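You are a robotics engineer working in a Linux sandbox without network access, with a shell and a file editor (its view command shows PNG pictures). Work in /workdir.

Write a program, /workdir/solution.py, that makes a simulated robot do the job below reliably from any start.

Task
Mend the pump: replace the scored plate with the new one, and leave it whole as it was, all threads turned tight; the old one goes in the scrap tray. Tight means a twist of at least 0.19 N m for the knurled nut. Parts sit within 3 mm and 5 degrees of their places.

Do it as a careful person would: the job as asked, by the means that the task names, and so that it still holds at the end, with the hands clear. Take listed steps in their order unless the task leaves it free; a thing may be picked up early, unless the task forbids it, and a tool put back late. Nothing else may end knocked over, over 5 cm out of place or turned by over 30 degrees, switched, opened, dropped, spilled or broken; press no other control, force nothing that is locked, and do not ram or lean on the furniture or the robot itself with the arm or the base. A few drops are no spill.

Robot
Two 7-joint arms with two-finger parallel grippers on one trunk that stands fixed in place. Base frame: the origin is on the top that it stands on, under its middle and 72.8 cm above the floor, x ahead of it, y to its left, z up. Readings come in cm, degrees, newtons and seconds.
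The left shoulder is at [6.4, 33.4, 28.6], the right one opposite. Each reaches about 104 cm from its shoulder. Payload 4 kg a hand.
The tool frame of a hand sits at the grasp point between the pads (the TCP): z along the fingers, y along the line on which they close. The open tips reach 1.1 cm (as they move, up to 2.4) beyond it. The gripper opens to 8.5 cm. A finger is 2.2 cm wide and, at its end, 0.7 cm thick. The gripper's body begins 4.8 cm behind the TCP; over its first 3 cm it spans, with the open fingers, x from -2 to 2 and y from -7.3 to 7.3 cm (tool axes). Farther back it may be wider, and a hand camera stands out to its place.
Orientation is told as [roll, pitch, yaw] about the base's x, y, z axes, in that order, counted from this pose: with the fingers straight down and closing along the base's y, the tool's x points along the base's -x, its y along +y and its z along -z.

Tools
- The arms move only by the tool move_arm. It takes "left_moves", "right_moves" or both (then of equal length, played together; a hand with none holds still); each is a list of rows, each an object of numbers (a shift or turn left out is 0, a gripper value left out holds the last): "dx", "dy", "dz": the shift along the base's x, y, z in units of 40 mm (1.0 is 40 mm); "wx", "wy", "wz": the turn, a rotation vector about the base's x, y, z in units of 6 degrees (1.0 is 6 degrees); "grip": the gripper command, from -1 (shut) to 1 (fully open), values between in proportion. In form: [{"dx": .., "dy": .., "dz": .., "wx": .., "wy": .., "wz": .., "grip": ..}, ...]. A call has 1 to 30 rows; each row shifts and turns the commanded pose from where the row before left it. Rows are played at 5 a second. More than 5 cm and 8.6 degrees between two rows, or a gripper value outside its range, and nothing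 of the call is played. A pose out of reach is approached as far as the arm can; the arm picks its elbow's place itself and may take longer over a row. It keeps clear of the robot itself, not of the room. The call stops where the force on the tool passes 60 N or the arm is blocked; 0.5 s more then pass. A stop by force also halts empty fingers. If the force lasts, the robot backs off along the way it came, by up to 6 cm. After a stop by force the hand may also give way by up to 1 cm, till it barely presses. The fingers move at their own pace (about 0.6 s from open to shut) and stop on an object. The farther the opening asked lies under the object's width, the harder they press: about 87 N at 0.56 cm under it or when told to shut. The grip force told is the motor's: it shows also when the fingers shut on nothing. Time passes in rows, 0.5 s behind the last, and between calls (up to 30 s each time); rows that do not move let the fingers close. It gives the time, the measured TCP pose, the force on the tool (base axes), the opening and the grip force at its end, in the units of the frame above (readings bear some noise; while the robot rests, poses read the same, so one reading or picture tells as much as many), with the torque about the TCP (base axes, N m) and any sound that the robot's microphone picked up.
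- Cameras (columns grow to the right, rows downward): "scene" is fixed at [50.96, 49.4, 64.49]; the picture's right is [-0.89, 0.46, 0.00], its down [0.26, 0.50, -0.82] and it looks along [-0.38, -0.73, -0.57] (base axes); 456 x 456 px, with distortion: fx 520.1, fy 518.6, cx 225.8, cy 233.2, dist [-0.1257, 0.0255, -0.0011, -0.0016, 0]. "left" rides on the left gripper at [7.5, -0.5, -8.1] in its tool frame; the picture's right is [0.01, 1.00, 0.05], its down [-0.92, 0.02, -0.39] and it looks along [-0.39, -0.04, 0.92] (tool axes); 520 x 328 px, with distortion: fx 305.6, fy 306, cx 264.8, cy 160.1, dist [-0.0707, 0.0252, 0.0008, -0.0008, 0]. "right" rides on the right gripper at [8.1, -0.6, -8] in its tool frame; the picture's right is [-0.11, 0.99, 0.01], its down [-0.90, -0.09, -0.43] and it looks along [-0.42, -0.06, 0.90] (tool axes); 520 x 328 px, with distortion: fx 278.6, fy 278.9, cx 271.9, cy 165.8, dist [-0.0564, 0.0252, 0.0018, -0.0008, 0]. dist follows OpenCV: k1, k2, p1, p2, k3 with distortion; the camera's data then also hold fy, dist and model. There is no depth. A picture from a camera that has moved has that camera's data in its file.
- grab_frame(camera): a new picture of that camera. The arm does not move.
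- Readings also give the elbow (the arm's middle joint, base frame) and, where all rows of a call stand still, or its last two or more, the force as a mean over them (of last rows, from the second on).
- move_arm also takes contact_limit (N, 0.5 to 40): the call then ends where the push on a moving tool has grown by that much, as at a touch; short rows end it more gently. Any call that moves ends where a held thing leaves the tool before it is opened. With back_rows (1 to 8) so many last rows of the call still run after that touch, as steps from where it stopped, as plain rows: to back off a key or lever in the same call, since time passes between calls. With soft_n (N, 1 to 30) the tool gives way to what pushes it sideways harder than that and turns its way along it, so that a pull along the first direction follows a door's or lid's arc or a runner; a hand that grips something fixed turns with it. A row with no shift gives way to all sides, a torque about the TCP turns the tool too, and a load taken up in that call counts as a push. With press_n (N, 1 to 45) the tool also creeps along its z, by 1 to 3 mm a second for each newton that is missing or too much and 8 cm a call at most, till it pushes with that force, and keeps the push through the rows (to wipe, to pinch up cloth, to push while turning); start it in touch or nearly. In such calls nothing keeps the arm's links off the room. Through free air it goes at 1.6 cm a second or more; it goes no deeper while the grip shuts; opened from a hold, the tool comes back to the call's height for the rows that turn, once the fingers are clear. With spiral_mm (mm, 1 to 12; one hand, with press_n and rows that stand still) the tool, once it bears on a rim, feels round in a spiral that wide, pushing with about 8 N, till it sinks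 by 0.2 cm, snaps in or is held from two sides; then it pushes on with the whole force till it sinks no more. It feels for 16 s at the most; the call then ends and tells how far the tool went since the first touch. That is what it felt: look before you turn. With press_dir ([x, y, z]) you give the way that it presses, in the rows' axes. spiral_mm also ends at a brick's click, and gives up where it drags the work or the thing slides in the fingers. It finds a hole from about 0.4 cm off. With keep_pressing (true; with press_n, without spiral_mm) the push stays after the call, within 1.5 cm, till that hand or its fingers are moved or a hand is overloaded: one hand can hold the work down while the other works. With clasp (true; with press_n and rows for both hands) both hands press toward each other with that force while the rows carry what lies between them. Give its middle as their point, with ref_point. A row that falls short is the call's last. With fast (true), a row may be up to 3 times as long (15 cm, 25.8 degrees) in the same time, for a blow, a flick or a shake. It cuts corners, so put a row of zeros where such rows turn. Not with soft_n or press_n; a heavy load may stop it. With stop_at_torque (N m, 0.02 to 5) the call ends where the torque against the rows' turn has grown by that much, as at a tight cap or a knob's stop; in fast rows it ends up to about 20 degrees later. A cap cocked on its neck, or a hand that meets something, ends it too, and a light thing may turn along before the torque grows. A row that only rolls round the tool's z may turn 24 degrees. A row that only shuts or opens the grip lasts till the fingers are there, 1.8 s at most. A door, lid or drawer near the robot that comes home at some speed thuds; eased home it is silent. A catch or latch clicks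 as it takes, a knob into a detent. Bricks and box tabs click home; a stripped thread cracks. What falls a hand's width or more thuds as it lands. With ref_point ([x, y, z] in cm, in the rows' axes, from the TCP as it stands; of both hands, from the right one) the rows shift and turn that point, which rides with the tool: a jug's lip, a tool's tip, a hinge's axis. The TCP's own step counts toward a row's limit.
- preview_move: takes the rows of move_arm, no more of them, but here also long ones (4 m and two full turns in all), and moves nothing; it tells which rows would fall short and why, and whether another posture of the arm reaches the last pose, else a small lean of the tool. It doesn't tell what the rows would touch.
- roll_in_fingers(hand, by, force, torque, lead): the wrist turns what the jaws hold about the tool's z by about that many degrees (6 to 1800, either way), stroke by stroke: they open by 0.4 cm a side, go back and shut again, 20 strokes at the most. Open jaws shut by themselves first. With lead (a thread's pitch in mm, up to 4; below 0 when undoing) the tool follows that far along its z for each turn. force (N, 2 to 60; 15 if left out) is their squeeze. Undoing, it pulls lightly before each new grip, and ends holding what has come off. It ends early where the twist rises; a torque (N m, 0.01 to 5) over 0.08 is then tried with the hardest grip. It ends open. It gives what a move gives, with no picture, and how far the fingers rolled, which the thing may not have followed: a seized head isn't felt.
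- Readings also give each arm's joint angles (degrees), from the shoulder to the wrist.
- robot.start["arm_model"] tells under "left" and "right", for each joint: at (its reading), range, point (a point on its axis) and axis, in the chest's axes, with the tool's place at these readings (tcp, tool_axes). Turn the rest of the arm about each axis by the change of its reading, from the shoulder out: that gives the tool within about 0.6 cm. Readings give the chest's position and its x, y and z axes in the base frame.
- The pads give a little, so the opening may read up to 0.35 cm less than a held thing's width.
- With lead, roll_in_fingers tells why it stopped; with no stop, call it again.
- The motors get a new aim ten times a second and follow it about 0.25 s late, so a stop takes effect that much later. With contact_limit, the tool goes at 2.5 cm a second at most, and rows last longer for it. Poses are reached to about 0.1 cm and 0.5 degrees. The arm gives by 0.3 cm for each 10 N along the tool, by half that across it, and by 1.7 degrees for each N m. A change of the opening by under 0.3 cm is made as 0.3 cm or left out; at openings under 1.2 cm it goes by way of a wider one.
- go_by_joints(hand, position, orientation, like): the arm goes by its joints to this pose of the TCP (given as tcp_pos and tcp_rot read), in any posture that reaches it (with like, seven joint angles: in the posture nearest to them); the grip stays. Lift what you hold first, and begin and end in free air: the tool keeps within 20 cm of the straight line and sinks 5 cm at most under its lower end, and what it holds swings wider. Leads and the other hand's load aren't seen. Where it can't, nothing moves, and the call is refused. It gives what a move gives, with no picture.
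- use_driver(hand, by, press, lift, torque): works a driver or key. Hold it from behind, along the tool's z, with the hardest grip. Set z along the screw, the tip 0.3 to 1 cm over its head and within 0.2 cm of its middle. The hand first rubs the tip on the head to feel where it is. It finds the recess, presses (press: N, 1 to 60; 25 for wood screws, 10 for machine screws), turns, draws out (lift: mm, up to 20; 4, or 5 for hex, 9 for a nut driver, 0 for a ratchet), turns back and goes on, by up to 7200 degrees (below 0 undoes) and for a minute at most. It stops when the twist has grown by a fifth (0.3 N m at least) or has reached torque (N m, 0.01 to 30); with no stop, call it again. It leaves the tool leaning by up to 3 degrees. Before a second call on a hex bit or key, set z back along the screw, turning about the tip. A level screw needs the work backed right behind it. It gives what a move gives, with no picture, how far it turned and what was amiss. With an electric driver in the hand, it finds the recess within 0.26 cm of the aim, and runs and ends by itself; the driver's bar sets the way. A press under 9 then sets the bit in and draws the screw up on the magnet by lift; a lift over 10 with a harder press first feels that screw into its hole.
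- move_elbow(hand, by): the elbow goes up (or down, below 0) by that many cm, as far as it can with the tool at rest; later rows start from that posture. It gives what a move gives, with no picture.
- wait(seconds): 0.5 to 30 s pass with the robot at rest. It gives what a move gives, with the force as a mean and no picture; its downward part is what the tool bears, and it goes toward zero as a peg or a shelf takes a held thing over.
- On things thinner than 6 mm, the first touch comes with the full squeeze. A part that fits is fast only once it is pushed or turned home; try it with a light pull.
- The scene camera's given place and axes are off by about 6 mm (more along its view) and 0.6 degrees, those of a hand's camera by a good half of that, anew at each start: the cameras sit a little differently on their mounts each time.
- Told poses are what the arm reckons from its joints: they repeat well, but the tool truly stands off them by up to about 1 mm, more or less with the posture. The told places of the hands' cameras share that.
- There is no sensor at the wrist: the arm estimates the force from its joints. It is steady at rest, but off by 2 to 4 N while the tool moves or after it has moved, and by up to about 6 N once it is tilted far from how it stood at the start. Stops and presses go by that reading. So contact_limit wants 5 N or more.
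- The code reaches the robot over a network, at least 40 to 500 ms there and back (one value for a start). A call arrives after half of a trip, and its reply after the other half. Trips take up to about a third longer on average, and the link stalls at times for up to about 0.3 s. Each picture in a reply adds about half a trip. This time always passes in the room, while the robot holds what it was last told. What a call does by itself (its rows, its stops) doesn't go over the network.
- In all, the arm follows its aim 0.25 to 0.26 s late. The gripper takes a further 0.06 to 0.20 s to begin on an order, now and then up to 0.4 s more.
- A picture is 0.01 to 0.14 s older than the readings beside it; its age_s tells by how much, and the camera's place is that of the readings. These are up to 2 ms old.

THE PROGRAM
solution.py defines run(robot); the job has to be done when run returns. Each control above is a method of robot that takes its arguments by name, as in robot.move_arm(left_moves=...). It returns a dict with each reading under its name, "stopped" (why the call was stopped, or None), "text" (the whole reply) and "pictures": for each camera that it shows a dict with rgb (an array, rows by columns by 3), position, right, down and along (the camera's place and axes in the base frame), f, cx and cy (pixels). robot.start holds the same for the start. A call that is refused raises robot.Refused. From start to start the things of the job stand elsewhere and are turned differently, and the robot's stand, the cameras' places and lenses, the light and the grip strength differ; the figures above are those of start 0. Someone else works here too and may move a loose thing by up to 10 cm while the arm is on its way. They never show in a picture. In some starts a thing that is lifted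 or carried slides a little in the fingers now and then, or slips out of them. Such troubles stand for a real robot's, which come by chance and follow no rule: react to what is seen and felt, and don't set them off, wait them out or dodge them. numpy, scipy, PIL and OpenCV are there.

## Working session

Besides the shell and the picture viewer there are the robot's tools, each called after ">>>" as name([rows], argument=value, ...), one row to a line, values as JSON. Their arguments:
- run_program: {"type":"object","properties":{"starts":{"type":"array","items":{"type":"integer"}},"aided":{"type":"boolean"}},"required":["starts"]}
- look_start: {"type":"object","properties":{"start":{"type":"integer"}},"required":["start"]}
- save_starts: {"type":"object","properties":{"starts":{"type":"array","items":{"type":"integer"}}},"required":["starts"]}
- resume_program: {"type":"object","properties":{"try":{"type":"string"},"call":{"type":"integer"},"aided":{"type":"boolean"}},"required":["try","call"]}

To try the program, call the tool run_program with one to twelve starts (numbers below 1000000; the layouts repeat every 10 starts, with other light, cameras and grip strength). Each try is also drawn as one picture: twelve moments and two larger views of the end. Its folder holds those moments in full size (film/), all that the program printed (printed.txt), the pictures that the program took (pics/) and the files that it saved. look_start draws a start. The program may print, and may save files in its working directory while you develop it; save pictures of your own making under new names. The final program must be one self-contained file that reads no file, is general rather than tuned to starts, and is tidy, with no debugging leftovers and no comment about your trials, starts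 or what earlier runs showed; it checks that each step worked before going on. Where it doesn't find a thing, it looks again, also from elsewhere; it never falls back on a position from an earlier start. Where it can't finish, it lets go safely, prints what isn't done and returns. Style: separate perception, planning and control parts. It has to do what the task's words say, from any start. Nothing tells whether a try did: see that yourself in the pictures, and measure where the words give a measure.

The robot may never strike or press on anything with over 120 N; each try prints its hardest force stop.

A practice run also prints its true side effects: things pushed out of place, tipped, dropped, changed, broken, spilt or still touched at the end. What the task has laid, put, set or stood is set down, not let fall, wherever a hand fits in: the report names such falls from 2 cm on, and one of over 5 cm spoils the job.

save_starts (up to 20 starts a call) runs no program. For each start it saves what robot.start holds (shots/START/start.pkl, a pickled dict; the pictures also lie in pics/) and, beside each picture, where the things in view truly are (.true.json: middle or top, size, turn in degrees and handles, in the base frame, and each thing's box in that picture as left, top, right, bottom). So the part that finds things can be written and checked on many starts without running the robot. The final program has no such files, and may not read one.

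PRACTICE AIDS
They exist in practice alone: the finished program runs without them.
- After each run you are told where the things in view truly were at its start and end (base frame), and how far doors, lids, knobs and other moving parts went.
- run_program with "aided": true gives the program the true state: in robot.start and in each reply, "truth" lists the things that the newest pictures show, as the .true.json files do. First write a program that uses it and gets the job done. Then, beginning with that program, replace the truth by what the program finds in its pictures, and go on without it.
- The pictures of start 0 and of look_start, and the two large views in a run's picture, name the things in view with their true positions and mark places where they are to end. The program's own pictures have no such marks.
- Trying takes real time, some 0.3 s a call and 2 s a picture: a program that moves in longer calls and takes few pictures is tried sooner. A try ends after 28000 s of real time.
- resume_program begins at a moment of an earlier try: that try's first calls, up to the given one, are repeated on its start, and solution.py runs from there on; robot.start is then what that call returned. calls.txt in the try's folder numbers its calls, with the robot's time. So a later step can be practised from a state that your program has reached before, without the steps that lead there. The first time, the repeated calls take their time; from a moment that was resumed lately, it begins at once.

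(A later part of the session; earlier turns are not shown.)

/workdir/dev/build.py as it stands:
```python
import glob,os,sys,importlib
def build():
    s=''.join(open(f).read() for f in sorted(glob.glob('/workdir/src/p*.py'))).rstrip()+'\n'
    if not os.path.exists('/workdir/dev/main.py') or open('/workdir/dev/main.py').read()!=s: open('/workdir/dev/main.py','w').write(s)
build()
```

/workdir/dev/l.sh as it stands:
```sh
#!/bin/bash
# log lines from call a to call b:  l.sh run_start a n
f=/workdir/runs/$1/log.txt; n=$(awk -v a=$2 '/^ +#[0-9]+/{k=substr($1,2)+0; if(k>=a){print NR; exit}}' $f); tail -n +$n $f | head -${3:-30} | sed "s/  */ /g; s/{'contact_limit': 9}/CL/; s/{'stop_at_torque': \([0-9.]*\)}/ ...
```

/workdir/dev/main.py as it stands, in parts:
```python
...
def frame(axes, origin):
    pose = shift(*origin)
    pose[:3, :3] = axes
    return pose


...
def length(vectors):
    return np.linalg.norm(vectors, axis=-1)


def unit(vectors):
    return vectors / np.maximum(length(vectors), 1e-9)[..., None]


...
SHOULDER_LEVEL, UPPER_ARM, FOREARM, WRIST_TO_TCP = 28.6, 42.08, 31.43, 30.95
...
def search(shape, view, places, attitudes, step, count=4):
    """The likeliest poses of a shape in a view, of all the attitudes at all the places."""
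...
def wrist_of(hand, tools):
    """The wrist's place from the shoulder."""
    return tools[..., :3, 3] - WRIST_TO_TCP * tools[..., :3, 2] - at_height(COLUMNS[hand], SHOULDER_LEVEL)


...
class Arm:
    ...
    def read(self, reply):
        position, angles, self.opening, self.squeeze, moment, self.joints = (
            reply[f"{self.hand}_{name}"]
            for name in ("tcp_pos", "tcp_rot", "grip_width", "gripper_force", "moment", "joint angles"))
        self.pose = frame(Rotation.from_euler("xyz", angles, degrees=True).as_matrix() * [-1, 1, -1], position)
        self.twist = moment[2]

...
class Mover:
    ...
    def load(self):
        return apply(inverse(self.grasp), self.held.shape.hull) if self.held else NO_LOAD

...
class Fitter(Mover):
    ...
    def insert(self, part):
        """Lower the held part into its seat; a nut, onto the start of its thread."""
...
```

View /workdir/dev/a.png

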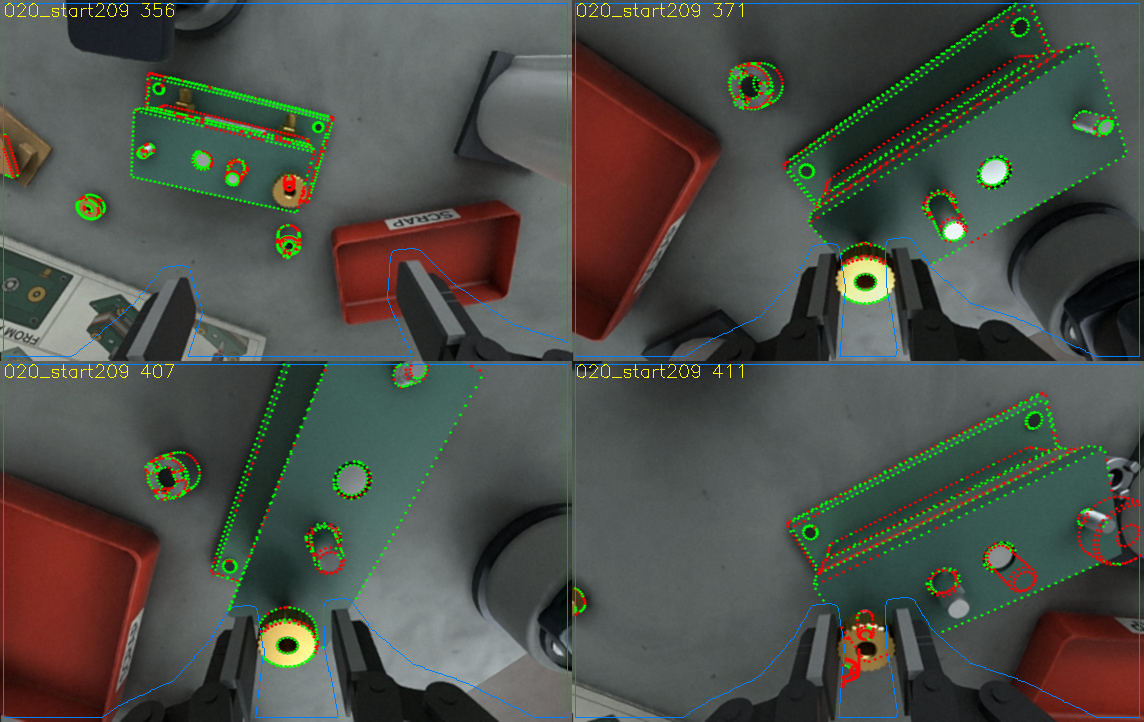

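```bash
cd /workdir && python - <<'E'
import json,glob
for f in sorted(glob.glob('runs/020_start209/pics/*.true.json'),key=lambda f:int(f.split('/')[-1].split('_')[0])):
    n=int(f.split('/')[-1].split('_')[0])
    if 325<=n<=464:
        T=json.load(open(f)); 
        nut=[t for t in T if t['name']=='knurled nut' and t['centre'][2]>5]; p=[t for t in T if t['name']=='pump cover']
        if nut and p: print(n,'z',nut[0]['centre'][2],'yaw',nut[0]['yaw'],'tilt',nut[0].get('tilt'),'pump',p[0]['yaw'],'rel',(nut[0]['yaw']-p[0]['yaw'])%360, {k:v for k,v in nut[0].items() if k not in('name','centre','yaw','tilt','size','box')} if n==356 else '')
E
bash dev/l.sh 020_start209 367 1; bash dev/l.sh 020_start209 414 6; tail -3 runs/020_start209/calls.txt | cut -c1-200; ls runs/020_start209 | head -30
```

```text
326 z 7.9 yaw -25.0 tilt 0 pump -93.0 rel 68.0 
329 z 7.9 yaw -25.0 tilt 0 pump -93.0 rel 68.0 
333 z 7.9 yaw -145.0 tilt 0 pump -93.0 rel 308.0 
336 z 7.9 yaw -145.0 tilt 0 pump -93.0 rel 308.0 
341 z 7.9 yaw 96.0 tilt 0 pump -94.0 rel 190.0 
344 z 7.9 yaw 96.0 tilt 0 pump -94.0 rel 190.0 
347 z 7.9 yaw -24.0 tilt 0 pump -94.0 rel 70.0 
349 z 8.7 yaw -24.0 tilt 1 pump -94.0 rel 70.0 
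356 z 7.9 yaw -23.0 tilt 0 pump -94.0 rel 71.0 {'foot_top_z': [7.1, 8.6]}
362 z 7.9 yaw -23.0 tilt 0 pump -94.0 rel 71.0 
364 z 7.9 yaw -23.0 tilt 0 pump -94.0 rel 71.0 
371 z 7.9 yaw -14.0 tilt 0 pump -87.0 rel 73.0 
375 z 7.9 yaw -14.0 tilt 0 pump -87.0 rel 73.0 
381 z 7.9 yaw 0.0 tilt 0 pump -73.0 rel 73.0 
385 z 7.9 yaw 0.0 tilt 0 pump -73.0 rel 73.0 
392 z 7.9 yaw 5.0 tilt 0 pump -68.0 rel 73.0 
396 z 7.9 yaw 5.0 tilt 0 pump -68.0 rel 73.0 
403 z 7.9 yaw 4.0 tilt 0 pump -68.0 rel 72.0 
407 z 7.9 yaw 4.0 tilt 0 pump -68.0 rel 72.0 
411 z 7.9 yaw -156.0 tilt 0 pump 131.0 rel 73.0 
419 z 7.9 yaw -156.0 tilt 0 pump 131.0 rel 73.0 
421 z 7.9 yaw -156.0 tilt 0 pump 131.0 rel 73.0 
429 z 7.9 yaw 160.0 tilt 0 pump 87.0 rel 73.0 
433 z 7.9 yaw 160.0 tilt 0 pump 87.0 rel 73.0 
436 z 7.9 yaw 160.0 tilt 0 pump 87.0 rel 73.0 
439 z 7.9 yaw 160.0 tilt 0 pump 87.0 rel 73.0 
443 z 7.9 yaw 160.0 tilt 0 pump 87.0 rel 73.0 
446 z 7.9 yaw 160.0 tilt 0 pump 87.0 rel 73.0 
451 z 7.9 yaw 160.0 tilt 0 pump 87.0 rel 73.0 
456 z 7.9 yaw 160.0 tilt 0 pump 87.0 rel 73.0 
464 z 9.8 yaw 160.0 tilt 0 pump 87.0 rel 73.0 
 #367 719.3 r 30 ST1.0 [15.11 12.34 9.95] [0.3 0.2 18.3] F [0 -2 1] Mz -0.16 w 2.6 33.0 q [57 40 -34 100 28 49 96] 
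 #414 779.8 r 2 [13.96 0.26 9.98] [-0.4 -1.3 -170.8] F [-1 -3 0] Mz 0.04 w 4.93 0.0 q [94 25 25 123 -20 36 -46] 
 #415 781.7 r 2 [13.96 0.21 9.99] [-0.3 -1.4 -171.4] F [-1 -2 -2] Mz 0.08 w 2.55 35.3 q [94 25 25 123 -20 36 -46] 
 #416 782.8 r 6 CL [13.96 0.23 9.99] [-0.3 -1.3 -171.3] F [-0 -5 -0] Mz -0.05 w 2.55 35.2 q [94 25 25 123 -20 36 -46] STOP stopped in row 2 (right hand): force 
 #417 786.7 r 17 [13.89 0.22 10.1 ] [-0.4 -1 -171.4] F [0 -3 -3] Mz -0.1 w 2.55 35.4 q [94 24 24 124 -19 36 -47] 
 #418 788.5 r 6 CL [13.97 0.24 11.93] [-0.2 -1.5 -170.9] F [1 -2 -4] Mz 0.09 w 2.55 34.9 q [95 22 25 122 -17 40 -49] 
 464 spot_held second nut True 0.69/0.69/0.69x2 held (13.82,0.24,9.10 h97.1 t1.3) ERR [-0.06 0.04 0.03] yaw -2.9 tt 0 0.0s
578 1011.8 s grab_frame
579 1012.2 s preview_move
580 1017.0 s move_arm
__pycache__
calls.txt
film
film.png
log.txt
pics
printed.txt
prog.py
seen.pkl
solution.py
state_0.pkl
state_214.pkl
state_30.pkl
state_428.pkl
state_450.pkl
state_467.pkl
state_483.pkl
state_502.pkl
state_519.pkl
state_570.pkl
state_579.pkl
state_67.pkl
state_83.pkl
```

```bash
cd /workdir && sed -n 324,329p runs/020_start209/calls.txt && cat > solution.py <<'E'
import numpy as np
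def run(robot):
    def mv(label,rows,**k):
        r=robot.move_arm(right_moves=rows,**k); T=robot.grab_frame(camera='right')['truth']
        nut=[t for t in T if t['name']=='knurled nut' and t['centre'][2]>5]; p=[t for t in T if t['name']=='pump cover']
        print(label,'z',r['right_tcp_pos'][2],'Fz',r['right_ft_force'][2],'Mz',r['right_moment'][2],'g',r['right_gripper_force'],'nut',nut[0]['centre'][2],'rel',(nut[0]['yaw']-p[0]['yaw'])%360,'pump',p[0]['yaw'],p[0]['centre'][2],p[0]['tilt'],r['stopped'],r.get('heard'))
    def roll(a): 
        n=int(abs(a)//6)+1; mv(f'roll{a}',[{'wz':a/6/n}]*n+[{'dx':0}])
    def dz(d,n=3): mv(f'dz{d}',[{'dz':d/4/n}]*n+[{'dx':0}])
    roll(12); roll(-12); dz(0.9); dz(-0.9)
    dz(-0.4); roll(12); dz(0.4); roll(10); dz(0.3); dz(0.3); dz(0.3); dz(0.5); dz(-1.4)
    dz(-0.4); roll(-20); dz(0.4); roll(15); roll(15); roll(-10); dz(0.9); dz(-0.9)
    dz(-0.3); roll(-120); dz(0.3); roll(60); roll(50); roll(15); roll(15); dz(0.9); dz(1.0); dz(-1.9); roll(-5); roll(10)
E
```

```text
324 666.1 s move_arm
325 667.5 s move_arm
326 668.2 s move_arm
327 669.8 s move_arm
328 669.9 s grab_frame
329 674.1 s move_arm
```

>>> resume_program(try="020_start209", call=326, aided=true)

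```text
start 209: the program ran to its end; ended at 721 s after 66 calls; force stops 0; side effects: gp nut0 is still touched; picture: runs/021_start209/film.png
truly, at the start (base frame, cm): new plate middle [18.4, -22.6, 0.7], turned -96.0 degrees; gear case middle [14.2, 5.7, 3.9], turned -94.0 degrees; idler gear middle [14.1, 4.3, 4.7], turned -76.0 degrees; seal plate middle [14.2, 5.7, 4.9], turned -94.0 degrees; pump cover middle [14.2, 5.7, 5.7], turned -94.0 degrees; shaft coupling middle [14.3, 7.1, 7.8], turned -94.0 degrees; knurled nut middle [14.6, 11.3, 7.3], turned -163.0 degrees; knurled nut middle [13.9, 0.1, 7.1], turned 105.0 degrees; scored plate middle [14.2, 5.7, 2.8], turned -94.0 degrees; scrap tray top [24.6, 28.8, -0.5], turned -69.0 degrees; pump leaflet middle [44.0, -9.0, 11.8], turned -107.0 degrees; scrap tray middle [24.6, 28.8, 0.9], turned -69.0 degrees; pump base middle [14.2, 5.7, 3.4], turned -94.0 degrees; plate rest middle [17.4, -19.6, -0.2], turned -126.0 degrees
truly, at the end (base frame, cm): new plate middle [18.4, -22.6, 0.7], turned -96.0 degrees; gear case middle [15.7, 5.9, 3.9], turned -80.0 degrees; drive gear middle [15.5, 7.3, 5.8], turned -80.0 degrees; idler gear middle [16.0, 4.6, 4.7], turned -62.0 degrees; seal plate middle [15.7, 5.9, 4.9], turned -80.0 degrees; pump cover middle [15.7, 5.9, 5.7], turned -80.0 degrees; shaft coupling middle [24.2, 12.9, 0.7], turned -4.0 degrees; knurled nut middle [14.7, 11.4, 7.9], turned 22.0 degrees; knurled nut middle [24.1, -9.0, -0.1], turned 165.0 degrees; scored plate middle [15.7, 5.9, 2.8], turned -80.0 degrees; scrap tray top [24.6, 28.8, -0.5], turned -69.0 degrees; pump base middle [15.7, 5.9, 3.4], turned -80.0 degrees; scrap tray middle [24.6,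 28.8, 0.9], turned -69.0 degrees; plate rest middle [17.4, -19.6, -0.2], turned -126.0 degrees; pump leaflet middle [44.0, -9.0, 11.8], turned -107.0 degrees
ne None
dz0.9 z 9.9 Fz -12.5 Mz 0.04 g 60.0 nut 7.9 rel 64.0 pump -91.0 5.7 0 None None
dz-0.9 z 9.9 Fz 5.0 Mz 0.05 g 60.2 nut 7.9 rel 64.0 pump -91.0 5.7 0 None None
dz-0.4 z 9.89 Fz 13.6 Mz 0.06 g 60.2 nut 7.9 rel 64.0 pump -91.0 5.7 0 None None
roll12 z 9.88 Fz 13.5 Mz -0.28 g 59.8 nut 7.9 rel 75.0 pump -91.0 5.7 0 None None
dz0.4 z 9.88 Fz 7.0 Mz -0.21 g 59.4 nut 7.9 rel 75.0 pump -91.0 5.7 0 None None
roll10 z 9.88 Fz 5.1 Mz -0.24 g 59.5 nut 7.9 rel 76.0 pump -82.0 5.7 0 None None
dz0.3 z 9.88 Fz 2.1 Mz -0.22 g 59.9 nut 7.9 rel 76.0 pump -82.0 5.7 0 None None
dz0.3 z 10.1 Fz 1.0 Mz -0.05 g 60.1 nut 8.1 rel 75.0 pump -81.0 5.7 0 None None
dz0.3 z 10.41 Fz -0.9 Mz 0.11 g 59.7 nut 8.4 rel 75.0 pump -81.0 5.7 0 None None
dz0.5 z 11.0 Fz -1.7 Mz 0.12 g 60.1 nut 9.0 rel 75.0 pump -81.0 5.7 0 None None
dz-1.4 z 9.88 Fz 7.7 Mz 0.07 g 59.7 nut 7.9 rel 75.0 pump -81.0 5.7 0 None None
dz-0.4 z 9.88 Fz 16.4 Mz 0.08 g 59.6 nut 7.9 rel 75.0 pump -81.0 5.7 0 None None
roll-20 z 9.87 Fz 14.9 Mz 0.12 g 59.8 nut 7.9 rel 55.0 pump -81.0 5.7 0 None None
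dz0.4 z 9.88 Fz 6.1 Mz 0.13 g 59.7 nut 7.9 rel 55.0 pump -81.0 5.7 0 None None
roll15 z 9.88 Fz 7.3 Mz 0.09 g 59.3 nut 7.9 rel 70.0 pump -81.0 5.7 0 None None
roll15 z 9.88 Fz 8.1 Mz -0.01 g 59.7 nut 7.9 rel 85.0 pump -81.0 5.7 0 None None
roll-10 z 9.88 Fz 6.7 Mz 0.0 g 59.9 nut 7.9 rel 76.0 pump -81.0 5.7 0 None None
dz0.9 z 10.44 Fz -1.6 Mz 0.0 g 59.4 nut 8.4 rel 76.0 pump -81.0 5.7 0 None None
dz-0.9 z 9.92 Fz 6.0 Mz 0.11 g 59.6 nut 7.9 rel 76.0 pump -81.0 5.7 0 None None
dz-0.3 z 9.92 Fz 12.5 Mz 0.11 g 59.3 nut 7.9 rel 76.0 pump -81.0 5.7 0 None None
roll-120 z 9.86 Fz 13.4 Mz 0.11 g 59.8 nut 7.8 rel 319.0 pump -81.0 5.7 0 None None
dz0.3 z 9.86 Fz 6.8 Mz 0.09 g 59.7 nut 7.8 rel 319.0 pump -81.0 5.7 0 None None
roll60 z 9.88 Fz 5.6 Mz 0.07 g 59.3 nut 7.9 rel 18.0 pump -81.0 5.7 0 None None
roll50 z 9.9 Fz 7.0 Mz 0.0 g 60.2 nut 7.9 rel 69.0 pump -81.0 5.7 0 None None
roll15 z 9.9 Fz 5.3 Mz 0.19 g 59.9 nut 7.9 rel 83.0 pump -81.0 5.7 0 None None
roll15 z 9.91 Fz 5.7 Mz 0.11 g 59.6 nut 7.9 rel 99.0 pump -81.0 5.7 0 None None
dz0.9 z 10.44 Fz -2.2 Mz 0.06 g 59.9 nut 8.4 rel 99.0 pump -81.0 5.7 0 None None
dz1.0 z 11.46 Fz -2.9 Mz 0.13 g 60.1 nut 9.4 rel 99.0 pump -81.0 5.7 0 None None
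dz-1.9 z 9.91 Fz 9.3 Mz 0.06 g 59.2 nut 7.9 rel 99.0 pump -81.0 5.7 0 None None
roll-5 z 9.9 Fz 7.4 Mz 0.03 g 59.8 nut 7.9 rel 94.0 pump -81.0 5.7 0 None None
roll10 z 9.91 Fz 7.3 Mz -0.32 g 59.8 nut 7.9 rel 102.0 pump -80.0 5.7 0 None None
```

```bash
cd /workdir && cat > solution.py <<'E'
import sys; sys.path.insert(0,'/workdir/dev'); import shim
def run(robot): shim.run(robot,most=14)
E
python - <<'E'
import re,glob,sys
sys.path.insert(0,'dev')
from dv import *
for d in sorted(glob.glob('runs/020_start*')):
    try: L=open(d+'/log.txt').read().split('\n')
    except: continue
    rows=[]
    for l in L:
        m=re.match(r'\s+#(\d+) \S+ (\w) .*?\[([^\]]*)\] \[([^\]]*)\] F .* q \[([^\]]*)\]',l)
        if m:
            q=np.array(m[5].split(),float); p=np.array(m[3].split(),float); a=np.array(m[4].split(),float)
            T=frame(Rotation.from_euler('xyz',a,degrees=True).as_matrix()*[-1,1,-1],p); h='left' if m[2]=='l' else 'right'
            w=wrist_of(h,T); span=length(w); kink=np.arccos(np.clip((FOREARM**2+span**2-UPPER_ARM**2)/(2*FOREARM*span),-1,1)); sl=np.arcsin(w[2]/span)-kink
            bend=np.degrees(np.arccos(np.r_[unit(w[:2])*np.cos(sl),np.sin(sl)]@T[:3,2]))
            rows.append((int(m[1]),round(bend),int(q[5]),int(q[4])))
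    low=sorted(rows,key=lambda r:r[1])[:2]; fl=[i for i,r in enumerate(rows) if r[2]<0]
    print(d[-3:],low,rows[fl[0]-2:fl[0]+2] if fl else '')
    # tighten
    out=[];on=False;prev=None
    for l in L:
        if l.startswith('  tighten'): on=True; out.append('|')
        if l.startswith('STEP'): on=False
        m=re.search(r'Mz (\S+) w (\S+) (\S+)',l)
        if m:
            cur=tuple(map(float,m.groups()))
            if on and prev and prev[2]>55 and cur[2]<3: out.append(f"{prev[0]-cur[0]:.2f}")
            prev=cur
    print('    twists',' '.join(out))
E
python dev/ins.py 020 | cut -c1-250 | head -30
```

```text
200 [(423, 9, 9, -4), (422, 10, 10, -4)] 
    twists | 0.01 0.55 | 0.05 -0.13 | | 0.46
201 [(378, 6, 13, 59), (563, 6, 7, 24)] 
    twists | -0.01 0.22 0.29 0.26 0.15 0.22 0.22 0.27 0.09 0.40 | -0.07 0.20 0.34 0.19 0.30 0.33
202 [(406, 9, 10, -14), (595, 9, -12, -140)] [(503, 37, 37, -4), (504, 39, 39, -4), (507, 23, -1, -11), (509, 24, -4, -32)]
    twists | -0.02 0.01 0.48 | -0.05 0.00 0.01 0.01 0.58
204 [(442, 12, 13, -14), (443, 12, 12, -14)] 
    twists | |
205 [(467, 12, 12, 7), (466, 13, 13, 7)] 
    twists | -0.01 0.01 0.01 0.22 0.39 | 0.03 | -0.16 0.25 0.15 0.44
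206 [(399, 14, 15, -23), (400, 14, 15, -23)] 
    twists 
207 [(487, 13, 10, -13), (489, 13, 10, -13)] 
    twists 
208 [(451, 9, 10, 6), (452, 9, 10, 6)] 
    twists | 0.20 0.69 | 0.01 0.54
209 [(576, 6, 8, -40), (577, 6, 8, -40)] 
    twists 
200 l new plate =-0.03(.01,-.02,-.1)
200 l gear case =-0.01(-.03,-.00,-.1)
200 l drive gear =-0.01(-.01,.00,-.2)
200 l idler gear =0.02(-.01,-.02,17.8)
200 l seal plate =-0.01(-.05,.01,-.1)
200 l cover =0.04(-.01,-.00,.0)
200 l second nut =0.84(-.04,.01,-74.9)
200 l first nut 8.08(.01,-.01,3.1) =0.81(.01,-.01,3.1)
200 l coupling =0.12(-.13,-.03,-.7)
201 l new plate 6.43(.00,-.02,.1) 5.80(-.06,.00,-.1) =-0.01(.05,.00,.3)
201 l gear case =-0.02(-.01,-.01,.2)
201 l drive gear =-0.01(.00,.05,.2)
201 l idler gear =-0.01(-.04,.04,18.0)
201 l seal plate =0.02(-.00,-.00,.2)
201 l cover 6.54(.03,-.07,-.2) =-0.03(-.05,-.03,-.1)
201 l second nut =0.73(.02,.01,29.9)
201 l first nut =0.80(.04,-.04,29.8)
201 l coupling =0.05(-.01,-.05,.4)
202 l new plate 6.90(.12,-.03,.1) =0.08(.04,.03,.0)
202 l gear case 6.68(-.01,.01,-.1) =0.12(-.01,-.03,.0)
202 l drive gear =-0.01(-.00,.06,.2)
202 l idler gear =0.02(.03,-.02,17.6)
202 l seal plate 6.83(.04,-.00,.1) =0.05(-.03,.02,.1)
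202 l cover =-0.04(.00,.04,.0)
202 l second nut =0.73(.04,.01,-45.4)
202 l first nut 8.01(.03,-.01,3.3) =0.73(.03,-.01,3.2)
202 l coupling =0.01(.02,-.04,.4)
204 r new plate 6.39(.09,.01,.1) 5.63(.11,-.01,-.1) =0.07(.06,-.00,-.0)
204 r gear case 6.88(.08,-.04,-.2) =0.01(-.01,.01,.1)
204 r drive gear =-0.01(-.00,-.01,-.4)
```

```bash
cd /workdir && cat > dev/tight.py <<'E'
import re,glob,sys
for d in sorted(glob.glob(f'/workdir/runs/{sys.argv[1]}_start*')):
    if sys.argv[2:] and d.split('start')[-1] not in sys.argv[2:]: continue
    try: L=open(d+'/log.txt').read().split('\n')
    except: continue
    out=[];on=False;prev=None;hs=[];n=0;top=max([float(m[1]) for l in L if (m:=re.search(r' w \S+ (\S+) q',l))])
    for l in L:
        if l.startswith('  tighten'): on=True; out.append('|')
        if l.startswith('STEP'): on=False
        if m:=re.search(r'spot_pump True.* h(\S+) t',l): hs.append(float(m[1]))
        if m:=re.search(r'F \[.*? (\S+)\] Mz (\S+) w (\S+) (\S+)',l):
            cur=tuple(map(float,m.groups()))
            if prev and prev[3]<3: hs=hs[-1:]
            if on and prev and prev[3]>0.85*top and cur[3]<3: out.append(f"{prev[1]-cur[1]:.2f}(F{prev[0]:.0f},n{len(hs)-1},p{hs[-1]-hs[0]:.0f})")
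            prev=cur
    print(d.split('start')[-1],f'grip{top:.0f}',' '.join(out))
E
python dev/tight.py 020 200 201 202 204 205 208
```

```text
200 grip77 | 0.01(F4,n18,p0) 0.55(F6,n13,p-0) | 0.05(F8,n24,p0) -0.13(F-19,n13,p-1) | | 0.46(F7,n1,p-8)
201 grip66 | -0.01(F7,n24,p-0) 0.22(F6,n5,p-4) 0.29(F9,n1,p-9) 0.26(F16,n1,p-8) 0.15(F18,n1,p-9) 0.22(F18,n1,p-8) 0.22(F20,n1,p-8) 0.27(F18,n1,p-9) 0.09(F18,n1,p-8) 0.40(F20,n1,p-8) | -0.07(F10,n24,p-0) 0.20(F10,n4,p-12) 0.34(F16,n1,p-8) 0.19(F21,n1,p-9) 0.30(F24,n1,p-8) 0.33(F22,n1,p-9)
202 grip81 | -0.02(F9,n18,p-0) 0.01(F8,n18,p0) 0.48(F8,n9,p0) | -0.05(F8,n24,p2) 0.00(F10,n24,p0) 0.01(F8,n24,p1) 0.01(F11,n24,p2) 0.58(F5,n23,p-0)
204 grip34 | 0.01(F8,n24,p-0) 0.30(F6,n24,p-0) 0.49(F9,n2,p0) | 0.00(F11,n24,p0) 0.51(F10,n11,p0)
205 grip90 | -0.01(F7,n15,p0) 0.01(F8,n15,p0) 0.01(F6,n15,p0) 0.22(F8,n6,p-9) 0.39(F11,n1,p-7) | 0.03(F8,n20,p-0) | -0.16(F10,n12,p-8) 0.25(F19,n1,p-8) 0.15(F20,n1,p-8) 0.44(F22,n1,p-8)
208 grip64 | 0.20(F10,n24,p-0) 0.69(F6,n2,p0) | 0.01(F6,n24,p0) 0.54(F8,n9,p-0)
```

```bash
cd /workdir && n=$(grep -n "^  tighten" runs/020_start201/log.txt | head -1 | cut -d: -f1); tail -n +$n runs/020_start201/log.txt | awk '/^STEP/{exit} {print}' | grep "^ *#" | tail -34 | sed 's/  */ /g; s/ q \[[^]]*\]//; s/\. / /g' | cut -c1-120; echo; n=$(grep -n "^  tighten" runs/020_start204/log.txt | head -1 | cut -d: -f1); tail -n +$n runs/020_start204/log.txt | awk '/^STEP/{exit} {print}' | grep "^ *#" | tail -16 | sed 's/  */ /g; s/ q \[[^]]*\]//; s/\. / /g' | cut -c1-120
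```

```text
 #839 1423.3 l 1 [ 23.51 -17.66 9.29] [ 0.5 0.1 -130.5] F [-2 2 21.] Mz 0.12 w 2.62 65.8 
 #840 1424.7 l 4 [ 23.7 -17.86 9.26] [ 0.6 -0.1 -140.2] F [ 2 -1 20.] Mz 0.31 w 2.62 65.5 
 #842 1427.9 l 2 [ 23.68 -17.83 9.25] [ 0.6 0 -140.5] F [2 0 1.] Mz 0.09 w 3.46 0.1 
 #843 1428.7 l 1 [ 23.43 -17.51 9.27] [ 0.1 0.1 -140.5] F [ 2 0 -1.] Mz 0.1 w 3.46 0.0 
 #844 1429.7 l 2 [ 23.45 -17.52 9.26] [ 0.1 0.1 -140.5] F [ 2 0 -1.] Mz 0.09 w 3.46 0.0 
 #845 1430.9 l 3 [ 23.43 -17.5 9.28] [ 0.2 0.1 -131.1] F [ 1 -3 -1.] Mz 0.04 w 3.46 0.1 
 #847 1432.2 l 2 [ 23.66 -17.82 9.26] [ 0.2 0.1 -131.2] F [ 2 -2 -1.] Mz 0.03 w 3.46 0.0 
 #848 1433.2 l 2 [ 23.66 -17.81 9.28] [ -0.3 0.2 -130.6] F [ 1 -2 -1.] Mz -0.04 w 3.46 0.1 
 #849 1434.2 l 2 [ 23.71 -17.9 9.29] [ 0.2 0 -130.6] F [ 1 -2 -1.] Mz 0.06 w 3.46 0.1 
 #850 1435.6 l 2 [ 23.68 -17.88 9.3 ] [ 0.2 0 -130.6] F [ 1 -3 2.] Mz 0.02 w 2.59 65.8 
 #851 1436.5 l 1 [ 23.79 -18.06 9.29] [ 0.3 -0.1 -130.4] F [ 0 0 18.] Mz 0.2 w 2.59 66.3 
 #852 1437.9 l 4 [ 23.85 -18.25 9.29] [ 0.6 -0.3 -140.3] F [ 1 0 18.] Mz 0.21 w 2.59 66.0 
 #854 1441.0 l 2 [ 23.83 -18.22 9.27] [ 0.6 -0.3 -140.5] F [ 1 0 -1.] Mz -0.06 w 3.46 0.0 
 #855 1441.8 l 1 [ 23.76 -17.88 9.4 ] [ 0.2 -0.2 -140.5] F [ 1 0 -1.] Mz -0.07 w 3.46 0.0 
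 #856 1442.8 l 2 [ 23.75 -17.87 9.37] [ 0.1 -0.2 -140.5] F [ 1 0 -2.] Mz -0.07 w 3.46 0.0 
 #857 1444.0 l 3 [ 23.65 -17.88 9.35] [ 0.2 -0.2 -131.2] F [ 3 -0 0.] Mz 0.01 w 3.46 0.0 
 #859 1445.4 l 2 [ 23.96 -18.25 9.27] [ -0.1 0.4 -130.4] F [ 2 -0 -1.] Mz 0.01 w 3.46 0.1 
 #860 1446.4 l 2 [ 23.8 -18.19 9.33] [ 0.2 -0.3 -131 ] F [ 1 -1 -3.] Mz -0.03 w 3.46 0.0 
 #861 1447.4 l 2 [ 23.87 -18.26 9.35] [ -0.3 -0.1 -131 ] F [ 1 -1 -2.] Mz 0.0 w 3.46 0.1 
 #862 1448.8 l 2 [ 23.85 -18.25 9.35] [ -0.3 -0.1 -130.9] F [ 0 0 -2.] Mz 0.13 w 2.59 65.0 
 #863 1449.6 l 1 [ 23.93 -18.46 9.35] [ -0.1 -0.3 -130.8] F [ 1 1 20.] Mz 0.03 w 2.59 66.1 
 #864 1451.0 l 4 [ 24 -18.68 9.32] [ 0.5 -0.4 -140.4] F [-0 -3 18.] Mz 0.08 w 2.59 66.3 
 #866 1454.2 l 2 [ 23.99 -18.67 9.31] [ 0.5 -0.3 -140.6] F [ 0 -2 -1.] Mz -0.01 w 3.57 0.0 
 #867 1455.0 l 1 [ 23.86 -18.21 9.32] [ 0.1 -0.2 -140.6] F [ 0 -1 -1.] Mz 0.05 w 3.57 0.0 
 #868 1456.0 l 2 [ 23.87 -18.22 9.31] [ 0.1 -0.2 -140.6] F [ 0 -1 -1.] Mz 0.05 w 3.57 0.1 
 #869 1457.2 l 3 [ 23.86 -18.2 9.3 ] [ -0.3 -0.1 -130.8] F [ 1 -0 -0.] Mz -0.1 w 3.57 0.2 
 #871 1458.5 l 2 [ 24.02 -18.78 9.35] [ 0.2 0.1 -130.8] F [ 1 -0 -1.] Mz -0.11 w 3.57 0.2 
 #872 1459.5 l 2 [ 23.97 -18.69 9.31] [ 0.2 0 -130.8] F [ 2 -1 0.] Mz -0.09 w 3.57 0.1 
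 #873 1461.0 l 2 [ 23.97 -18.69 9.32] [ 0.2 0 -130.9] F [ 1 -1 1.] Mz -0.16 w 2.62 65.5 
 #874 1461.8 l 1 [ 24.06 -18.84 9.32] [ 0.3 -0.1 -130.6] F [-2 2 19.] Mz -0.01 w 2.62 65.7 
 #875 1463.2 l 4 [ 24.13 -19.01 9.31] [ 0.3 -0.5 -140.1] F [ 0 -1 20.] Mz 0.35 w 2.62 65.1 
 #877 1466.8 l 2 [ 24.12 -18.99 9.29] [ 0.4 -0.3 -140.4] F [ 2 -1 -0.] Mz -0.05 w 3.57 0.1 
 #878 1467.6 l 1 [ 24 -18.66 9.3 ] [ 0 0.2 -141 ] F [2 1 0.] Mz -0.05 w 3.57 0.0 
 #879 1469.0 l 4 [ 23.95 -18.61 12.83] [ 0 0.2 -140.9] F [ 2 -1 0.] Mz 0.03 w 3.57 0.0 

 #849 1559.4 l 4 [ 20 -19.63 9.68] [ 0.1 -0.3 15.4] F [1 2 8.] Mz 0.38 w 2.64 32.7 
 #851 1561.3 l 4 [ 20.01 -19.63 9.67] [0 0 5.7] F [1 3 5.] Mz 0.18 w 2.64 32.8 
 #853 1563.2 l 4 [ 20 -19.64 9.66] [ 0 -0.2 -4.1] F [-0 0 4.] Mz 0.4 w 2.64 33.4 
 #855 1565.1 l 4 [ 19.98 -19.63 9.64] [ -0.1 0 -14 ] F [1 2 6.] Mz 0.34 w 2.68 32.7 
 #857 1567.3 l 2 [ 19.98 -19.63 9.64] [ -0.1 -0.1 -14.3] F [ 0 -0 0.] Mz 0.04 w 3.52 0.1 
 #858 1568.2 l 1 [ 20 -19.61 9.83] [ -0.1 -0.1 -14.8] F [-0 -1 0.] Mz 0.16 w 3.52 0.1 
 #859 1569.3 l 2 [ 19.99 -19.61 9.81] [ -0.1 -0.1 -14.8] F [-0 -1 0.] Mz 0.16 w 3.52 0.0 
 #860 1576.0 l 30 [ 19.96 -19.64 9.84] [ 0.1 -0.1 -135.6] F [-0 -0 0.] Mz 0.16 w 3.52 0.2 
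 #862 1577.5 l 2 [ 19.97 -19.63 9.79] [ 0.1 -0.1 -135.2] F [-1 -0 1.] Mz 0.09 w 3.52 0.1 
 #863 1578.9 l 2 [ 19.97 -19.69 9.82] [ 0 -0.1 -135.2] F [-1 -0 5.] Mz 0.05 w 2.68 32.5 
 #864 1579.7 l 1 [ 19.97 -19.69 9.81] [ 0 -0.1 -135.2] F [-2 3 14.] Mz 0.07 w 2.68 33.1 
 #865 1581.2 l 4 [ 19.89 -19.79 9.78] [ -0.2 -0.1 -144.3] F [-2 2 9.] Mz 0.48 w 2.64 33.1 
 #867 1583.1 l 4 [ 19.83 -19.78 9.74] [ 0 -0.2 -154 ] F [-4 2 9.] Mz 0.7 w 2.68 32.7 
 #869 1585.2 l 2 [ 19.83 -19.77 9.72] [ 0 -0.2 -154.3] F [-1 -1 1.] Mz 0.21 w 3.55 0.1 
 #870 1586.0 l 1 [ 19.9 -19.71 9.73] [ 0 -0.2 -154.8] F [-1 -2 -0.] Mz 0.03 w 3.55 0.1 
 #871 1587.5 l 4 [ 20.01 -19.67 13.26] [ 0.1 0.2 -154.8] F [-0 -1 -0.] Mz 0.06 w 3.55 0.0 
```

```bash
cd /workdir && grep -m1 "arm was blocked" runs/020_start209/log.txt | cut -c150-; cat > solution.py <<'E'
import numpy as np
def run(robot):
    def mv(rows,**k):
        r=robot.move_arm(left_moves=rows,**k); print(r['left_tcp_pos'],r['left_ft_force'],r['stopped']); return r
    p=np.array(robot.start['left_tcp_pos']); d=(np.array([30,-20,14])-p)/4/12
    robot.move_arm(left_moves=[{'dx':d[0],'dy':d[1],'dz':d[2],'grip':-0.7}]*12)
    mv([{'dz':-0.125}]*30,contact_limit=9)
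    for _ in range(6):
        r=mv([{'dz':-0.1}])
        if r['stopped'] or r['left_ft_force'][2]>40: break
        mv([{'wz':-0.2}]*2)
    mv([{'dz':0.5}]*4)
E
```

```text
w 3 (right hand): the arm was blocked (hand on   
```

>>> run_program(starts=[201], aided=true)

```text
start 201: the program ran to its end; ended at 21 s after 15 calls; force stops 0; side effects: none; picture: runs/022_start201/film.png
truly, at the start (base frame, cm): new plate middle [9.9, 15.8, 0.5], turned 101.0 degrees; gear case middle [21.8, -10.3, 4.0], turned 102.0 degrees; seal plate middle [21.8, -10.3, 5.1], turned 102.0 degrees; pump cover middle [21.8, -10.3, 5.9], turned 102.0 degrees; shaft coupling middle [22.1, -11.7, 8.0], turned 102.0 degrees; knurled nut middle [23.0, -15.8, 7.4], turned -57.0 degrees; knurled nut middle [20.6, -4.8, 7.4], turned 8.0 degrees; scored plate middle [21.8, -10.3, 2.9], turned 102.0 degrees; scrap tray top [22.0, -34.8, -0.4], turned 90.0 degrees; scrap tray middle [22.0, -34.8, 1.0], turned 90.0 degrees; pump base middle [21.8, -10.3, 3.5], turned 102.0 degrees
truly, at the end (base frame, cm): gear case middle [21.8, -10.3, 4.0], turned 102.0 degrees; seal plate middle [21.8, -10.3, 5.1], turned 102.0 degrees; pump cover middle [21.8, -10.3, 5.9], turned 102.0 degrees; shaft coupling middle [22.1, -11.7, 8.0], turned 102.0 degrees; knurled nut middle [23.0, -15.8, 7.4], turned -57.0 degrees; scored plate middle [21.8, -10.3, 2.9], turned 102.0 degrees; scrap tray top [22.0, -34.8, -0.4], turned 90.0 degrees; pump base middle [21.8, -10.3, 3.5], turned 102.0 degrees; scrap tray middle [22.0, -34.8, 1.0], turned 90.0 degrees; pump leaflet middle [-11.7, -28.4, 12.9], turned 98.0 degrees; plate rest middle [6.7, 17.0, -0.1], turned 96.0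 degrees
[29.95, -20.03, 1.62] [-0.3, 0.6, 1.8] stopped in row 27 (left hand): the force on the tool changed by as much as was asked; the commanded pose now lies on the row's line, as far along as the tool got
[29.96, -20.04, 1.61] [-1.7, 3.2, 8.2] None
[29.95, -20.1, 1.61] [0.1, 1.6, 7.4] None
[29.95, -20.1, 1.61] [-1.1, 2.7, 13.6] None
[29.93, -20.13, 1.61] [-1.0, 3.5, 11.7] None
[29.93, -20.14, 1.61] [-1.9, 6.4, 18.7] None
[29.94, -20.21, 1.61] [-2.5, 5.2, 19.8] None
[29.94, -20.21, 1.61] [-4.4, 7.5, 26.6] None
[29.93, -20.24, 1.61] [-2.9, 6.6, 27.0] None
[29.93, -20.26, 1.6] [-4.0, 9.1, 34.0] None
[29.89, -20.29, 1.6] [-4.6, 8.4, 31.9] None
[29.89, -20.3, 1.59] [-5.7, 11.1, 38.6] None
[29.86, -20.33, 1.59] [-6.3, 11.0, 38.2] None
[29.99, -20.06, 7.19] [1.9, 0.0, -1.6] None
```

```bash
cd /workdir && sed -n 1,149p src/p1_shapes.py
```

```text
# ======================================================================================
# Shapes
# ======================================================================================

@dataclass
class Prism:
    """An upright prism over a convex outline. Without a colour it is a hole."""
    outline: np.ndarray
    low: float
    high: float
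    colour: str = None
    bevel: float = 0.0  # of its upper rim
    radius: float = 0.0  # if it is a cylinder

    @cached_property
    def middle(self):
        return self.outline.mean(0)

    @cached_property
    def extent(self):
        return length(self.outline - self.middle).max()

    @cached_property
    def sides(self):
        return np.roll(self.outline, -1, 0) - self.outline

    @cached_property
    def outward(self):
        return unit(self.sides[:, ::-1] * [1, -1])

    @cached_property
    def corners(self):
        return np.vstack([at_height(self.outline, z) for z in (self.low, self.high)])

    def scaled(self, scale):
        return Prism(self.outline * scale, self.low * scale, self.high * scale,
                     self.colour, self.bevel * scale, self.radius * scale)

    def placed(self, pose):
        """The prism as an upright pose places it."""
        return replace(self, outline=apply(pose, at_height(self.outline, 0.0))[:, :2],
                       low=self.low + pose[2, 3], high=self.high + pose[2, 3])

    def contains(self, points, margin):
        x, y, z = points.T
        leeway = margin - np.clip(z - self.high + self.bevel, 0, self.bevel)
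        inside = ((z > self.low - margin) & (z < self.high + margin)
                  & ((x - self.middle[0]) ** 2 + (y - self.middle[1]) ** 2 < (self.extent + leeway) ** 2))
        if not self.radius:
            beyond = points[inside, :2] @ self.outward.T - (self.outward * self.outline).sum(1)
            inside[inside] = beyond.max(1) < leeway[inside]
        return inside

    def edges(self, spacing):
        """Points on its edges, and the way that the edge runs at each."""
        if self.radius:
            count = max(16, int(2 * np.pi * self.radius / spacing))
            outward = direction(np.arange(count) * 360 / count)
            rim, feet = self.middle + outward * self.radius, np.zeros((0, 2))
        else:
            counts = np.maximum(length(self.sides) / spacing, 2).astype(int)
            outward = np.repeat(self.outward, counts, 0)
            rim = np.vstack([corner + np.outer((np.arange(count) + 0.5) / count, side)
                             for corner, side, count in zip(self.outline, self.sides, counts)])
            feet = self.outline[(self.outward * np.roll(self.outward, 1, 0)).sum(1) < 0.7]
        rims = [at_height(rim, self.low), at_height(rim, self.high - self.bevel)]
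        if self.bevel:
            rims.append(at_height(rim - self.bevel * outward, self.high))
        uprights = self.uprights(feet, spacing)
        along = [at_height(outward[:, ::-1] * [-1, 1], 0.0)] * len(rims) + [np.tile(UP, (len(uprights), 1))]
        return np.vstack(rims + [uprights]), np.vstack(along)

    def uprights(self, feet, spacing):
        count = int((self.high - self.bevel - self.low) / spacing)
        levels = self.low + (np.arange(count) + 0.5) * spacing
        return at_height(np.repeat(feet, count, 0), np.tile(levels, len(feet)))

    def limbs(self, eye, spacing):
        """Points on the two lines that bound a cylinder as seen from the eye."""
        toward = eye[:2] - self.middle
        if not self.radius or not self.colour or length(toward) < 3 * self.radius:
            return np.zeros((0, 3))
        half = np.degrees(np.arccos(self.radius / length(toward)))
        feet = self.middle + direction(bearing(toward) + np.array([-half, half])) * self.radius
        return self.uprights(feet, spacing)


def cylinder(diameter, low, high, colour=None, x=0.0, y=0.0, bevel=0.0):
    return Prism(direction(np.arange(0, 360, 30)) * diameter / 2 + [x, y], low, high, colour, bevel, diameter / 2)


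def block(long, wide, low, high, colour, bevel=0.0):
    return Prism(SQUARE * [long / 2, wide / 2], low, high, colour, bevel)


def spokes(count, flank, low, high, colour):
    """Teeth or jaws round the z axis. The flank lists (radius, half width), from the root outward."""
    flank = np.array(flank)
    spoke = Prism(np.vstack([flank * [1, -1], flank[::-1]]), low, high, colour)
    return [spoke.placed(turn(z=360 * k / count)) for k in range(count)]


class Shape:
    """A rigid thing made of prisms, with its origin under its middle."""
    SIGHT_STEPS = np.r_[0.06, 0.12, 0.2, np.arange(0.3, 2, 0.2), np.arange(2, 14, 0.45)]

    def __init__(self, prisms):
        self.prisms = prisms
        self.solids = [prism for prism in prisms if prism.colour]
        self.colour = self.solids[0].colour
        self.corners = np.vstack([prism.corners for prism in self.solids])
        self.radius = length(self.corners[:, :2]).max()
        self.height = self.corners[:, 2].max()
        self.middle = UP * self.height / 2
        self.spacing = 0.35 if self.radius > 4 else 0.2
        self.sketches = {}

    def contains(self, points, skin=0.01):
        flat = points.reshape(-1, 3)
        near = (flat[:, 2] < self.height) & (flat[:, 2] > 0) & (length(flat[:, :2]) < self.radius)
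        if near.any():
            close = flat[near]
            inside = np.any([prism.contains(close, -skin) for prism in self.solids], 0)
            for prism in self.prisms:
                if not prism.colour:
                    inside[inside] = ~prism.contains(close[inside], skin)
            near[near] = inside
        return near.reshape(points.shape[:-1])

    def hides(self, points, eye):
        rays = points[:, None] + unit(eye - points)[:, None] * self.SIGHT_STEPS[:, None]
        return self.contains(rays).any(1)

    @cached_property
    def edges(self):
        """The prisms' edges, but for those that lie flush in a face or inside the shape."""
        points, along = map(np.vstack, zip(*[prism.edges(self.spacing) for prism in self.prisms]))
        across = np.cross(along, UP)
        filled = sum(self.contains(points + 0.02 * (side * across + up * UP), 0).astype(int)
                     for side, up in direction(np.arange(22.5, 360, 45)))
        crease = (filled % 4 > 0) | (along @ UP > 0.5)
        return points[crease], along[crease]

    def edges_from(self, eye, count=None):
        """The edges that an eye in the shape's frame sees, as pairs of close points; or a sample of them."""
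        limbs = np.vstack([prism.limbs(eye, self.spacing) for prism in self.prisms])
        points = np.vstack([self.edges[0], limbs])
        along = np.vstack([self.edges[1], np.tile(UP, (len(limbs), 1))])
        picked = np.linspace(0, len(points) - 1, count or len(points)).round().astype(int)
```

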